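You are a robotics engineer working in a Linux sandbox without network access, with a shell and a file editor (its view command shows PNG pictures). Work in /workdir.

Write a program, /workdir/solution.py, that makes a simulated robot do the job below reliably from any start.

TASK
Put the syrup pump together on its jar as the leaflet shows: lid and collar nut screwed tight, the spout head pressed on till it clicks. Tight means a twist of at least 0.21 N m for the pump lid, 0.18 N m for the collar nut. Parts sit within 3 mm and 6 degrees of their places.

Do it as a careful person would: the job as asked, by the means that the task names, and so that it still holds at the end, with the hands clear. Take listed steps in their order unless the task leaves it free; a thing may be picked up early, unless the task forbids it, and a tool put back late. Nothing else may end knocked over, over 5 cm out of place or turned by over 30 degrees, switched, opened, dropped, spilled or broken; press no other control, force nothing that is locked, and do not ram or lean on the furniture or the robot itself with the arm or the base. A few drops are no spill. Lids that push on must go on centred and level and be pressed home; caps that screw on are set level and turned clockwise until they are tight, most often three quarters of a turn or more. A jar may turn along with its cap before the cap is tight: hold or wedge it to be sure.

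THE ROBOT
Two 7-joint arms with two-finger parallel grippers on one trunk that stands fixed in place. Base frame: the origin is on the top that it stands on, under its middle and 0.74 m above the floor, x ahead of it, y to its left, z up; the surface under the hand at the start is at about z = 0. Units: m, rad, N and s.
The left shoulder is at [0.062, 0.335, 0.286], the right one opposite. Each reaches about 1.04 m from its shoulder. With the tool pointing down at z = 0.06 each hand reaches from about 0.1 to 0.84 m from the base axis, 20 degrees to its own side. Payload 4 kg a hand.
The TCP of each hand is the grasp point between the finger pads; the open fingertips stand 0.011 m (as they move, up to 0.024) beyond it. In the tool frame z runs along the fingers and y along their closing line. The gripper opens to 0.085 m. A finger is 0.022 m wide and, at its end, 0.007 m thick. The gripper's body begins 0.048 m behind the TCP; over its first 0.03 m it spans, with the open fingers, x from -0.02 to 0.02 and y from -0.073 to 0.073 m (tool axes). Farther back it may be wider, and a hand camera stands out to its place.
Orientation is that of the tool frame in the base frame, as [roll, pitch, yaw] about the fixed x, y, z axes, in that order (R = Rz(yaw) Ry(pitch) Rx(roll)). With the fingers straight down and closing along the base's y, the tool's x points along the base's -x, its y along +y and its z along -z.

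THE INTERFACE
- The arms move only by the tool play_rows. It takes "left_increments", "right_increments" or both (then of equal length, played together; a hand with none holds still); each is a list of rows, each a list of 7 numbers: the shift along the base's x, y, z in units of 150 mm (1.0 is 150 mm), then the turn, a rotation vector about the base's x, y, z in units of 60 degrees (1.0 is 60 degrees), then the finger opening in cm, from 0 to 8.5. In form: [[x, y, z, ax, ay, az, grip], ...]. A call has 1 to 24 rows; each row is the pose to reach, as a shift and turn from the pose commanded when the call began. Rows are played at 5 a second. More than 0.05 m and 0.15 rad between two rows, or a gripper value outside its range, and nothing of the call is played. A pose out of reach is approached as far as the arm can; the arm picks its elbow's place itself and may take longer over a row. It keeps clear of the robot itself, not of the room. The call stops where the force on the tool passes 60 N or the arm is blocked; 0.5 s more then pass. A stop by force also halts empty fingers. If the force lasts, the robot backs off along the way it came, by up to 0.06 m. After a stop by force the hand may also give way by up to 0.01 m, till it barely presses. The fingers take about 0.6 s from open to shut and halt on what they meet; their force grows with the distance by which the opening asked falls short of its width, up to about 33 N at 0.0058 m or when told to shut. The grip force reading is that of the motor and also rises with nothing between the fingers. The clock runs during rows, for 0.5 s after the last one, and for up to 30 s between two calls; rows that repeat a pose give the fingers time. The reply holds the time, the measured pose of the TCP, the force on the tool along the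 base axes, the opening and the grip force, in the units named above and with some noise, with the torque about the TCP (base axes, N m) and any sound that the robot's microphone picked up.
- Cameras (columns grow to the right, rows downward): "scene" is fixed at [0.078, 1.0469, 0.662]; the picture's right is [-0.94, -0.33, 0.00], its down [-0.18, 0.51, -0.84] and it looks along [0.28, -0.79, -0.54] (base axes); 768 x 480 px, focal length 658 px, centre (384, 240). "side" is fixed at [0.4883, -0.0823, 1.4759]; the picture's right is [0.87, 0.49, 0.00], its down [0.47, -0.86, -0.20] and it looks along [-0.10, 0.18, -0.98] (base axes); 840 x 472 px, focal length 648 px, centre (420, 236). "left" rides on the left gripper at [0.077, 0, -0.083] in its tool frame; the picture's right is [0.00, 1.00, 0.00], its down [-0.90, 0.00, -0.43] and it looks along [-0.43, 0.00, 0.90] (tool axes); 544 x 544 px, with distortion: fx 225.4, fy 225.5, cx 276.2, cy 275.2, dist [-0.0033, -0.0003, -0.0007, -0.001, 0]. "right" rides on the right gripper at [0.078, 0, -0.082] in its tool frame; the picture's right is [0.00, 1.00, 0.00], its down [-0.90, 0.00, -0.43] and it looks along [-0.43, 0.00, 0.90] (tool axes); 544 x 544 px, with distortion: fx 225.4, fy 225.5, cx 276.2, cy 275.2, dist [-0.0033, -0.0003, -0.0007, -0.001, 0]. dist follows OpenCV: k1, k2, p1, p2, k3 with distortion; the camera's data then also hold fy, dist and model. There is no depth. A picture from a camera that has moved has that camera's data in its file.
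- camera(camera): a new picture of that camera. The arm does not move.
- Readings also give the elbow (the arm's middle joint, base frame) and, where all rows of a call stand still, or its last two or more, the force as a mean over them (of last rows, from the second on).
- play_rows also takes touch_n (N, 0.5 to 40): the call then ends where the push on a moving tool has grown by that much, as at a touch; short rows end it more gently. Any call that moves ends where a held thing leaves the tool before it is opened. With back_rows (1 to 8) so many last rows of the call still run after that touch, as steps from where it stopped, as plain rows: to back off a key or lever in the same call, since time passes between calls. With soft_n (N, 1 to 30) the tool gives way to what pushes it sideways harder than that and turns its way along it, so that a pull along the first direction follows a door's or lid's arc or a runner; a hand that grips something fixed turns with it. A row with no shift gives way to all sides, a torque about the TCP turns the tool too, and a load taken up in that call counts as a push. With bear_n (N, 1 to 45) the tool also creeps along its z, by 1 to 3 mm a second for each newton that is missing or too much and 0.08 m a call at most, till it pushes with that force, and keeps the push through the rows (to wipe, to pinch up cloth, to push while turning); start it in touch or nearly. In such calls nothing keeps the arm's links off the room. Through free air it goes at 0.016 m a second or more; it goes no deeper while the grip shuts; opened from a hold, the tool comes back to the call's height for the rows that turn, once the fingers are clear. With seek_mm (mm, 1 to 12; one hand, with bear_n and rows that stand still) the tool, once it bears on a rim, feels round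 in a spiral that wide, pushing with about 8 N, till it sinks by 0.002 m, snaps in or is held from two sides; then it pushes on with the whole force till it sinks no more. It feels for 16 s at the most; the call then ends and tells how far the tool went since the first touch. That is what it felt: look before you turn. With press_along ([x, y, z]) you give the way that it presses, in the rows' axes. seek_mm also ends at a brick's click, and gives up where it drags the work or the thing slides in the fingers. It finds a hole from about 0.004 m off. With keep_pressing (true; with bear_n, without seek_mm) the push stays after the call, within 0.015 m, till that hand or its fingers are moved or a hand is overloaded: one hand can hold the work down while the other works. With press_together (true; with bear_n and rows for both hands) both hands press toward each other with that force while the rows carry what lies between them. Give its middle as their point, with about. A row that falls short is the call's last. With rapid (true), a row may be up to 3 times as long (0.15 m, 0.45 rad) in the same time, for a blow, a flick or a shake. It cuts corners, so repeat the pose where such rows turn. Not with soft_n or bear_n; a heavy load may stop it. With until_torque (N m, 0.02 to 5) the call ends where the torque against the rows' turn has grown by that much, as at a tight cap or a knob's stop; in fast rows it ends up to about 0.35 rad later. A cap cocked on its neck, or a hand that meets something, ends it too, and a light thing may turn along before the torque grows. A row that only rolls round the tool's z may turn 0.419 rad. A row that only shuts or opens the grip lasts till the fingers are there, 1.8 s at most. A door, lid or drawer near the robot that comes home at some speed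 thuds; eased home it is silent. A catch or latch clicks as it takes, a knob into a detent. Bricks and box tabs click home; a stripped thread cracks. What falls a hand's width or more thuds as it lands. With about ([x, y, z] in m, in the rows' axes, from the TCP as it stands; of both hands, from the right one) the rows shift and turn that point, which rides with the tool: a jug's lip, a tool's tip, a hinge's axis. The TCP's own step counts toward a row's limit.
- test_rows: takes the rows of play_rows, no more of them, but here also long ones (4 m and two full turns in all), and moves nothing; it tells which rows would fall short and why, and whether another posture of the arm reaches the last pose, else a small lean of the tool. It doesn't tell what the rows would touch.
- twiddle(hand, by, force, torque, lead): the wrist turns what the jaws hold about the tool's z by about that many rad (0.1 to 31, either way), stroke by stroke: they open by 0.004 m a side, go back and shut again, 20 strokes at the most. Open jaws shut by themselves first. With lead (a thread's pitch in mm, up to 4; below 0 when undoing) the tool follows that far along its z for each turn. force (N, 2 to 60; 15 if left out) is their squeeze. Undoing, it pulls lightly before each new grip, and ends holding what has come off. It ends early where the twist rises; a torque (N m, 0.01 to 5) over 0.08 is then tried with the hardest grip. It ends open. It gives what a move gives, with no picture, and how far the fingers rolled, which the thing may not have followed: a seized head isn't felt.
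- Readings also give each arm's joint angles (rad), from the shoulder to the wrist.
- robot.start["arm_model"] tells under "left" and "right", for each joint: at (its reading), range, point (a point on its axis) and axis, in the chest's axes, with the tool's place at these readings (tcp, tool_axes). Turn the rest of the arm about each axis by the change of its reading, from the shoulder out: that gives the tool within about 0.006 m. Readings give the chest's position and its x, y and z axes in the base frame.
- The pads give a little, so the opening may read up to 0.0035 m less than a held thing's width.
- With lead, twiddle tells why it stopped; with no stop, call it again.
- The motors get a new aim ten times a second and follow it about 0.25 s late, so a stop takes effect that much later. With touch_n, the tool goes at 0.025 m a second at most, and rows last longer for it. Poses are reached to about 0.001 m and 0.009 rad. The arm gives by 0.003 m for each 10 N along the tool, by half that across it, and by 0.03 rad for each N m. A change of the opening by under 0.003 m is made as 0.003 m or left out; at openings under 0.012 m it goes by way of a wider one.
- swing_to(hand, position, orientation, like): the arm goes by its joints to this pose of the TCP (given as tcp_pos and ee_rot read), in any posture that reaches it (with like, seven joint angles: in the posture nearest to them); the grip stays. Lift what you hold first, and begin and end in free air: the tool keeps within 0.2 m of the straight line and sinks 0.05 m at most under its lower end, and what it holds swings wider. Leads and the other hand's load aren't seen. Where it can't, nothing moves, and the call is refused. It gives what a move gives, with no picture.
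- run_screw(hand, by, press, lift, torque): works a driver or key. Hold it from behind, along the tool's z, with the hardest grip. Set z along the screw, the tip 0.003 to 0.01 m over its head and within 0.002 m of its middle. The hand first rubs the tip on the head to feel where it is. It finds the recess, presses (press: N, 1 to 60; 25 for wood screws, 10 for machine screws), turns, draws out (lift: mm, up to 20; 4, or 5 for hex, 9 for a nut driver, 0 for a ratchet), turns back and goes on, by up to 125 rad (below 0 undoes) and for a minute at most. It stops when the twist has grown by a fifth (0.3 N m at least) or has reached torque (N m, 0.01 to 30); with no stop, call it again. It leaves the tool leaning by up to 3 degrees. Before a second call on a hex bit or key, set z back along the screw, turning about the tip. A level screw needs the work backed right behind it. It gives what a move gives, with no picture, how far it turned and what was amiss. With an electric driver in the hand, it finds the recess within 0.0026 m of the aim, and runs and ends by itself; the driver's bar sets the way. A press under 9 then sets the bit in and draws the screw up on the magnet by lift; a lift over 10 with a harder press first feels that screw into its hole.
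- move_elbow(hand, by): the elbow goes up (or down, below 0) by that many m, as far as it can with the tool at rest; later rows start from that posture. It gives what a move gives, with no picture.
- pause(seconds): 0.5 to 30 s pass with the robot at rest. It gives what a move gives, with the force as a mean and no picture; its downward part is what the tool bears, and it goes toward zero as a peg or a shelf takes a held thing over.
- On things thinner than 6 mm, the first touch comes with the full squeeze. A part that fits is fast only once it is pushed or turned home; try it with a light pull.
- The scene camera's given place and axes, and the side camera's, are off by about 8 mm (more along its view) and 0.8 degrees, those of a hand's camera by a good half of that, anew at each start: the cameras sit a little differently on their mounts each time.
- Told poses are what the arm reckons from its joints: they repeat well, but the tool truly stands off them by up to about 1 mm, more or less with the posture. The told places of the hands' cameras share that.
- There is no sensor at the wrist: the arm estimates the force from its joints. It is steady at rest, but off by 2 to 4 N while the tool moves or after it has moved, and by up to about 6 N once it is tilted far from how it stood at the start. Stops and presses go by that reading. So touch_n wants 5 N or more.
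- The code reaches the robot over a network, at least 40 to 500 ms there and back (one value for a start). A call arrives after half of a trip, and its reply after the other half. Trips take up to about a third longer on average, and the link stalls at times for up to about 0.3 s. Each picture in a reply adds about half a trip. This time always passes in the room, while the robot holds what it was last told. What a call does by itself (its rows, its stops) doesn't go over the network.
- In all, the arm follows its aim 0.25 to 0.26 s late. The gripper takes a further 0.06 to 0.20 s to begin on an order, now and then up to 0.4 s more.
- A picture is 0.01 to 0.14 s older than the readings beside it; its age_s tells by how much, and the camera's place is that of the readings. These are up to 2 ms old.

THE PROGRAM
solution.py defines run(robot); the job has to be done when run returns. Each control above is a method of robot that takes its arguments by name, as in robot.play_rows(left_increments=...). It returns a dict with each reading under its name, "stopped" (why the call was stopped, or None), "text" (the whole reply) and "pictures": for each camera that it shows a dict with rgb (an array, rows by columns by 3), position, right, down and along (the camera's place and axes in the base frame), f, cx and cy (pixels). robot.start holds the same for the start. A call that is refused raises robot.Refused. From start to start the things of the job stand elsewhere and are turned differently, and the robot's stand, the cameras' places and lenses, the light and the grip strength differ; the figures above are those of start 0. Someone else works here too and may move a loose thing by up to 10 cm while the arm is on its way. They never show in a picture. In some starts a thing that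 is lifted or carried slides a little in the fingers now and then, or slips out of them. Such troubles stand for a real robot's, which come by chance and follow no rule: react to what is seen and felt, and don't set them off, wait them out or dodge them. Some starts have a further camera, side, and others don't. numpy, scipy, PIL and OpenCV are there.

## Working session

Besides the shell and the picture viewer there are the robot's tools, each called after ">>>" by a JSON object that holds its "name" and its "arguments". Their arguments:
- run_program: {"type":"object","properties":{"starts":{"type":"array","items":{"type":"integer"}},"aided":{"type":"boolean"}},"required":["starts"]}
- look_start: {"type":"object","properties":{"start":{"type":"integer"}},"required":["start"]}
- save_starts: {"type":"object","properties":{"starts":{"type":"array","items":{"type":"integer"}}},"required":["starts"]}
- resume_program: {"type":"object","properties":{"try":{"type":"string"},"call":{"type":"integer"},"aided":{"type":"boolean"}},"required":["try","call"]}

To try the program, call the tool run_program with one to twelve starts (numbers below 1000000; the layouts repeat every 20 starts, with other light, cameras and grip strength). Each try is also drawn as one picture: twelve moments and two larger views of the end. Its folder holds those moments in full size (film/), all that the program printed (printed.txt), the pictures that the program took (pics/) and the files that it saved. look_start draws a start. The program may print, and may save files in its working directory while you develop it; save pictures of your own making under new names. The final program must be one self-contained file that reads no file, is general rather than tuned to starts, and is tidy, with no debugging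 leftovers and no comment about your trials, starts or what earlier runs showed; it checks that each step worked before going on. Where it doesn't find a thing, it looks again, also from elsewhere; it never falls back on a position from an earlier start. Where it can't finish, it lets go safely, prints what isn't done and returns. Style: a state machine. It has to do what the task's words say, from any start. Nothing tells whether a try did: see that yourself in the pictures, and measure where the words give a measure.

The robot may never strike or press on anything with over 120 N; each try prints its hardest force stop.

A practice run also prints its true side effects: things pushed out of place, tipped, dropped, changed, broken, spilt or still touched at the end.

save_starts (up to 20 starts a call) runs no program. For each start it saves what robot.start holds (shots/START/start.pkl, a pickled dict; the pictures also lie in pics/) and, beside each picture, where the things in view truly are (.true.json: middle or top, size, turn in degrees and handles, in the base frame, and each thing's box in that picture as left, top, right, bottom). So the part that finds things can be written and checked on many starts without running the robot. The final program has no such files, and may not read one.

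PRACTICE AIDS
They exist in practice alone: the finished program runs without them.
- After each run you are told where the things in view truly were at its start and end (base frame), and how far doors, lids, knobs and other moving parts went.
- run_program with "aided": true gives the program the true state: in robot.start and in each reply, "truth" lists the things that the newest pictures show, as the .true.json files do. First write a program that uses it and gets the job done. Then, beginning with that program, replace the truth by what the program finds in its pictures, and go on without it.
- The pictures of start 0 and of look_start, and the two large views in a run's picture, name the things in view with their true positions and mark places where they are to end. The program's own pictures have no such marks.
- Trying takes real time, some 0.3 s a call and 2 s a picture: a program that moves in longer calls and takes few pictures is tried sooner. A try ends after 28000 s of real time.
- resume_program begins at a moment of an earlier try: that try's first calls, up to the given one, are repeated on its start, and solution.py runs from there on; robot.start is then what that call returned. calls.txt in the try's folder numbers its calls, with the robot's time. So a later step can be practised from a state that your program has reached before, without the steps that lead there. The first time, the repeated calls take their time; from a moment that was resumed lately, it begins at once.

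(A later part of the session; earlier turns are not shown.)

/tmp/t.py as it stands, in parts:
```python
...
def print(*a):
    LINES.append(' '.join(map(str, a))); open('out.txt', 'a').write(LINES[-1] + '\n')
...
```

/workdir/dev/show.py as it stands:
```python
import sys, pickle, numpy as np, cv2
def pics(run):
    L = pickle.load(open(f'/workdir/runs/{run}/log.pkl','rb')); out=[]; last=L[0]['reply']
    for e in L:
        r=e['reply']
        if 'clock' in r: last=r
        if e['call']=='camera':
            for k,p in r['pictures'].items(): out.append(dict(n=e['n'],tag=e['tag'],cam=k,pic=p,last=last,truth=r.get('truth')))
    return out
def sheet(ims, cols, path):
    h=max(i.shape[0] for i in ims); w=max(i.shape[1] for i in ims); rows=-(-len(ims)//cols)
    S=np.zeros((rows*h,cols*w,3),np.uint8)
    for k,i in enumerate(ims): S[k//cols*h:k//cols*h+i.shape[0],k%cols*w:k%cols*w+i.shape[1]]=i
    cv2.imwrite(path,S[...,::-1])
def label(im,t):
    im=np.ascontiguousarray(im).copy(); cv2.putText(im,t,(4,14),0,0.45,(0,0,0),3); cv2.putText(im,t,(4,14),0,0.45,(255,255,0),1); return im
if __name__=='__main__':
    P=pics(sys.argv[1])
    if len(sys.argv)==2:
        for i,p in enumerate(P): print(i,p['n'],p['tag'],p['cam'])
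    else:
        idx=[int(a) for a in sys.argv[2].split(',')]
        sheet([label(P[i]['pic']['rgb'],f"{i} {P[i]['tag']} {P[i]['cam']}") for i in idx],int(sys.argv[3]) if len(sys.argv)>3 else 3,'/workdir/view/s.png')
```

View /workdir/view/s1.png

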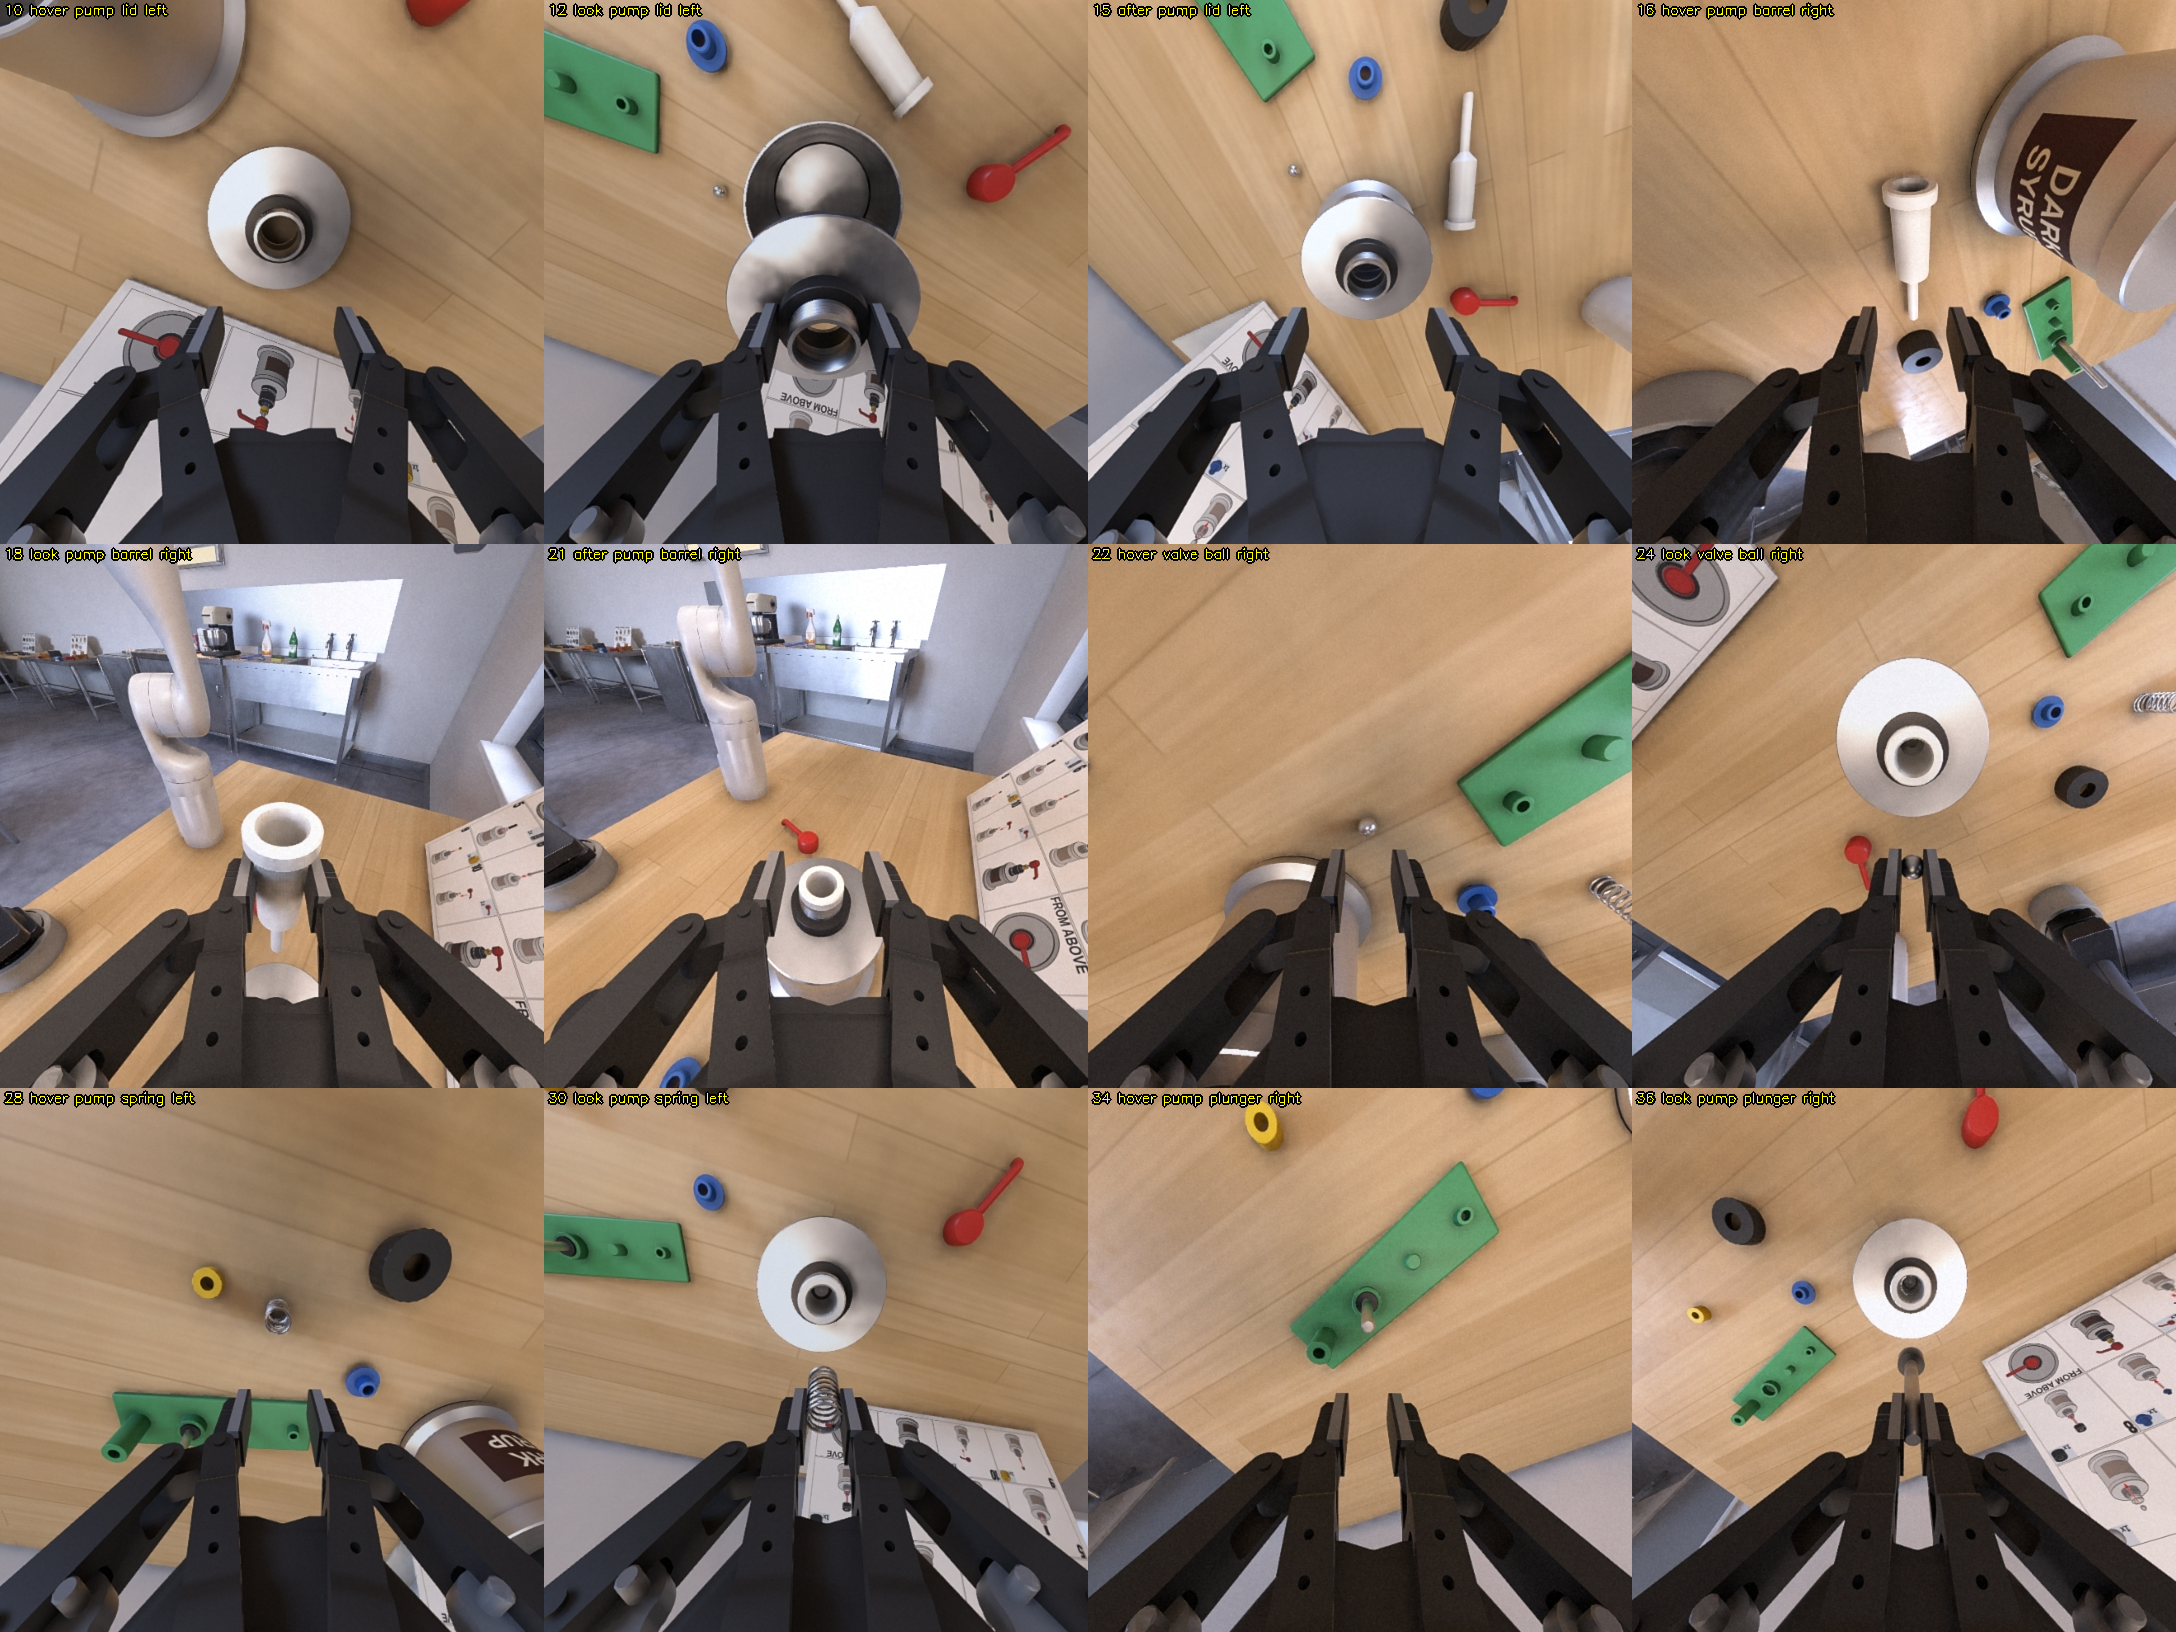

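View /workdir/view/s.png

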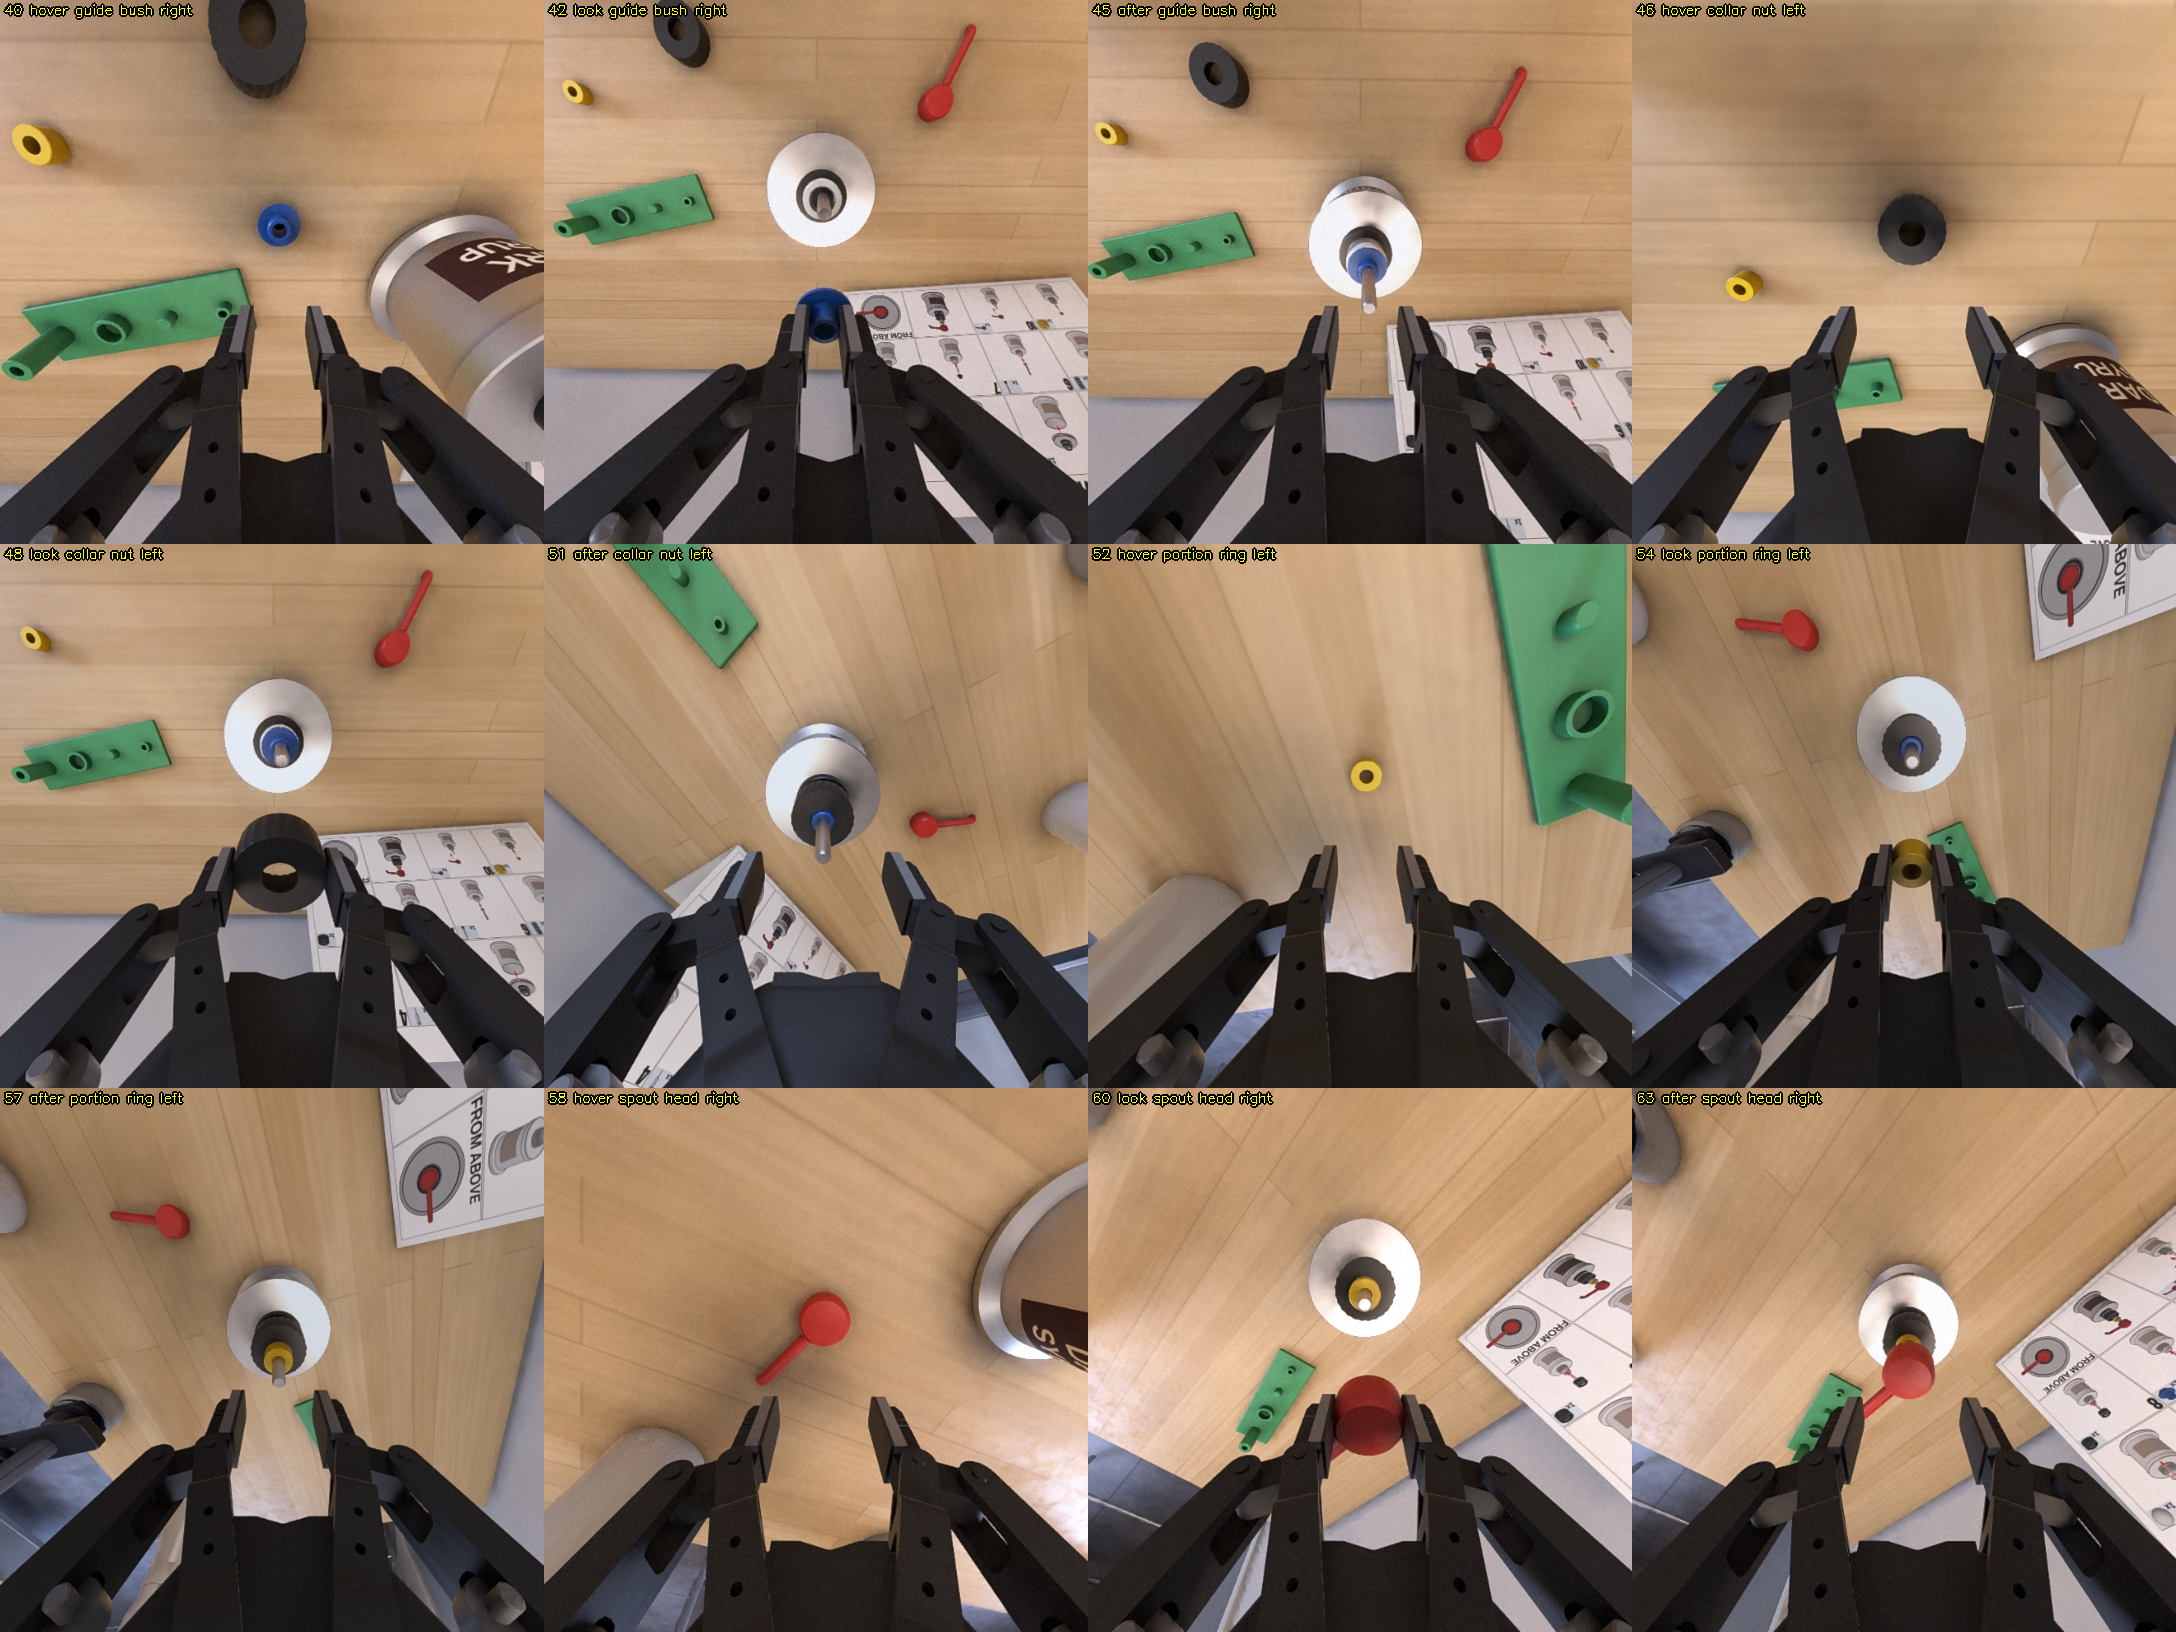

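```bash
cd /workdir
python3 - <<'E'
import json,glob
for i in range(20):
    th={}
    for f in glob.glob(f'shots/{i}/pics/*.true.json'):
        for t in json.load(open(f))['things']: th[t['name']]=t
    g=lambda n:(th[n]['centre'],th[n]['yaw'],th[n]['tilt']) if n in th else None
    print(i,'leaf',g('leaflet'),'barrel',g('pump barrel'),'ball',g('valve ball')[0] if 'valve ball' in th else None, [ (n,t['tilt']) for n,t in th.items() if t['tilt']>1 and n not in('pump barrel','valve ball')])
for n,t in th.items(): print(t)
E
```

```text
0 leaf ([0.645, 0.49, 0.133], -91.0, 0) barrel ([0.252, -0.164, 0.022], 13.0, 93) ball [0.213, 0.24, 0.007] []
1 leaf ([0.665, -0.336, 0.133], 172.0, 0) barrel ([0.251, -0.233, 0.016], 153.0, 81) ball [0.172, 0.053, 0.007] []
2 leaf ([0.761, -0.334, 0.133], -176.0, 0) barrel ([0.374, -0.157, 0.014], 127.0, 87) ball [0.589, -0.192, 0.007] []
3 leaf None barrel ([0.174, -0.17, 0.014], -80.0, 87) ball [0.056, -0.125, 0.007] []
4 leaf ([0.461, 0.402, 0.133], -79.0, 0) barrel ([0.293, -0.306, 0.014], -89.0, 87) ball [0.215, -0.289, 0.007] []
5 leaf ([0.565, 0.4, 0.133], -92.0, 0) barrel ([0.511, -0.142, 0.014], 105.0, 87) ball [0.289, 0.229, 0.007] []
6 leaf ([0.629, 0.252, 0.133], -94.0, 0) barrel ([0.434, -0.133, 0.016], -27.0, 81) ball [0.431, -0.383, 0.007] []
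7 leaf ([0.638, 0.409, 0.133], -90.0, 0) barrel ([0.329, -0.202, 0.014], 163.0, 87) ball [0.228, -0.136, 0.007] []
8 leaf ([0.637, 0.292, 0.133], -89.0, 0) barrel ([0.33, -0.34, 0.014], -36.0, 87) ball [0.188, -0.103, 0.007] []
9 leaf ([0.648, 0.344, 0.133], -85.0, 0) barrel ([0.251, 0.051, 0.014], 161.0, 87) ball [0.437, -0.016, 0.007] []
10 leaf ([0.541, 0.367, 0.133], -90.0, 0) barrel ([0.146, -0.002, 0.014], -89.0, 87) ball [0.343, -0.238, 0.007] []
11 leaf ([0.591, 0.422, 0.133], -95.0, 0) barrel ([0.397, -0.227, 0.016], 49.0, 81) ball [0.246, -0.231, 0.007] []
12 leaf ([0.623, -0.339, 0.133], -177.0, 0) barrel ([0.257, -0.122, 0.016], -2.0, 88) ball [0.247, -0.03, 0.015] []
13 leaf ([0.758, -0.333, 0.133], 178.0, 0) barrel ([0.376, -0.184, 0.014], -140.0, 87) ball [0.24, -0.05, 0.007] []
14 leaf ([0.636, 0.44, 0.133], -92.0, 0) barrel ([0.482, -0.011, 0.014], -170.0, 87) ball [0.192, -0.025, 0.007] []
15 leaf ([0.546, 0.347, 0.133], -87.0, 0) barrel ([0.275, -0.241, 0.014], -91.0, 87) ball [0.239, -0.18, 0.007] []
16 leaf ([0.64, 0.304, 0.133], -86.0, 0) barrel ([0.473, -0.094, 0.014], -161.0, 87) ball [0.368, -0.153, 0.007] []
17 leaf ([0.615, 0.511, 0.133], -92.0, 0) barrel ([0.327, 0.178, 0.014], -39.0, 87) ball [0.473, -0.045, 0.007] []
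18 leaf ([0.609, 0.334, 0.133], -103.0, 0) barrel ([0.3, 0.072, 0.014], 151.0, 87) ball [0.207, 0.108, 0.007] []
19 leaf ([0.576, 0.237, 0.133], -80.0, 0) barrel ([0.388, -0.062, 0.016], 171.0, 88) ball [0.381, 0.043, 0.007] []
{'name': 'syrup jar', 'centre': [0.291, 0.055, 0.058], 'size': [0.132, 0.132, 0.115], 'yaw': 89.0, 'tilt': 0, 'foot_top_z': [0.0, 0.115], 'box': [109, -3, 256, 165]}
{'name': 'pump barrel', 'centre': [0.388, -0.062, 0.016], 'size': [0.036, 0.036, 0.139], 'yaw': 171.0, 'tilt': 88, 'foot_top_z': [-0.005, 0.036], 'box': [85, 177, 185, 208]}
{'name': 'valve ball', 'centre': [0.381, 0.043, 0.007], 'size': [0.014, 0.014, 0.014], 'yaw': -34.0, 'tilt': 0, 'foot_top_z': [0.0, 0.014], 'box': [201, 178, 210, 188]}
{'name': 'pump spring', 'centre': [0.187, -0.032, 0.023], 'size': [0.021, 0.021, 0.045], 'yaw': -119.0, 'tilt': 0, 'foot_top_z': [0.0, 0.045], 'box': [99, -5, 130, 16]}
{'name': 'pump plunger', 'centre': [0.35, -0.24, 0.054], 'size': [0.021, 0.021, 0.092], 'yaw': -90.0, 'tilt': 0, 'foot_top_z': [0.008, 0.1], 'box': [-4, 151, 8, 168]}
{'name': 'guide bush', 'centre': [0.135, -0.164, 0.013], 'size': [0.034, 0.034, 0.025], 'yaw': 151.0, 'tilt': 0, 'foot_top_z': [0.0, 0.025]}
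{'name': 'portion ring', 'centre': [0.547, -0.103, 0.008], 'size': [0.024, 0.024, 0.016], 'yaw': -63.0, 'tilt': 0, 'foot_top_z': [0.0, 0.016], 'box': [128, 273, 146, 289]}
{'name': 'pump lid', 'centre': [0.293, 0.239, 0.022], 'size': [0.118, 0.118, 0.043], 'yaw': 72.0, 'tilt': 0, 'foot_top_z': [0.0, 0.043], 'box': [298, 54, 389, 162]}
{'name': 'collar nut', 'centre': [0.133, 0.062, 0.014], 'size': [0.052, 0.052, 0.027], 'yaw': 140.0, 'tilt': 0, 'foot_top_z': [0.0, 0.027]}
{'name': 'spout head', 'centre': [0.028, 0.222, 0.013], 'size': [0.102, 0.038, 0.026], 'yaw': -149.0, 'tilt': 0, 'foot_top_z': [0.0, 0.026]}
{'name': 'leaflet', 'centre': [0.576, 0.237, 0.133], 'size': [0.42, 0.193, 0.265], 'yaw': -80.0, 'tilt': 0, 'foot_top_z': [0.0, 0.265], 'box': [169, 227, 554, 495]}
{'name': 'drain rack', 'centre': [0.35, -0.215, 0.027], 'size': [0.22, 0.07, 0.054], 'yaw': -90.0, 'tilt': 0, 'foot_top_z': [0.0, 0.054], 'box': [-4, 131, 109, 186]}
```

```bash
cd /workdir && python3 - <<'E'
import pickle,numpy as np,cv2,sys
sys.path.insert(0,'dev')
from show import *
L=pickle.load(open('runs/004_start9/log.pkl','rb'))
print(len(L), L[1].keys())
for i,e in enumerate(L): print(i,e.get('tag'),e.get('cam'),end='; ')
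E
```

```text
21 dict_keys(['tag', 'cam', 'pic', 'last'])
0 pump plunger grip right; 1 pump plunger 0 left; 2 pump plunger 50 left; 3 pump spring grip right; 4 pump spring 0 left; 5 pump spring 50 left; 6 portion ring grip right; 7 portion ring 0 left; 8 portion ring 50 left; 9 collar nut grip right; 10 collar nut 0 left; 11 collar nut 50 left; 12 guide bush grip right; 13 guide bush 0 left; 14 guide bush 50 left; 15 pump lid grip right; 16 pump lid 0 left; 17 pump lid 50 left; 18 spout head grip right; 19 spout head 0 left; 20 spout head 50 left; 
```

```bash
cd /workdir && python3 - <<'E'
import pickle,numpy as np,cv2,sys
sys.path.insert(0,'dev')
from show import *
L=pickle.load(open('runs/004_start9/log.pkl','rb'))
ims=[]
for i in [1,2,4,5,7,8,10,11,13,14,16,17,19,20]:
    e=L[i]; p=e['pic']; t=np.array(e['last']['right_tcp_pos'])-[0,0,0.03 if i<6 else 0.01]; d=t-p['position']
    z=d@p['along']; u=int(p['cx']+p['f']*(d@p['right'])/z); v=int(p['cy']+p['f']*(d@p['down'])/z)
    h=100 if i in(1,2,16,17,19,20) else 50
    c=cv2.copyMakeBorder(p['rgb'],h,h,h,h,0)[v:v+2*h,u:u+2*h]
    ims.append(label(cv2.resize(c,(400,400),interpolation=cv2.INTER_CUBIC),e['tag']))
sheet(ims,5,'view/s.png')
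E
```

```text
(no output)
```

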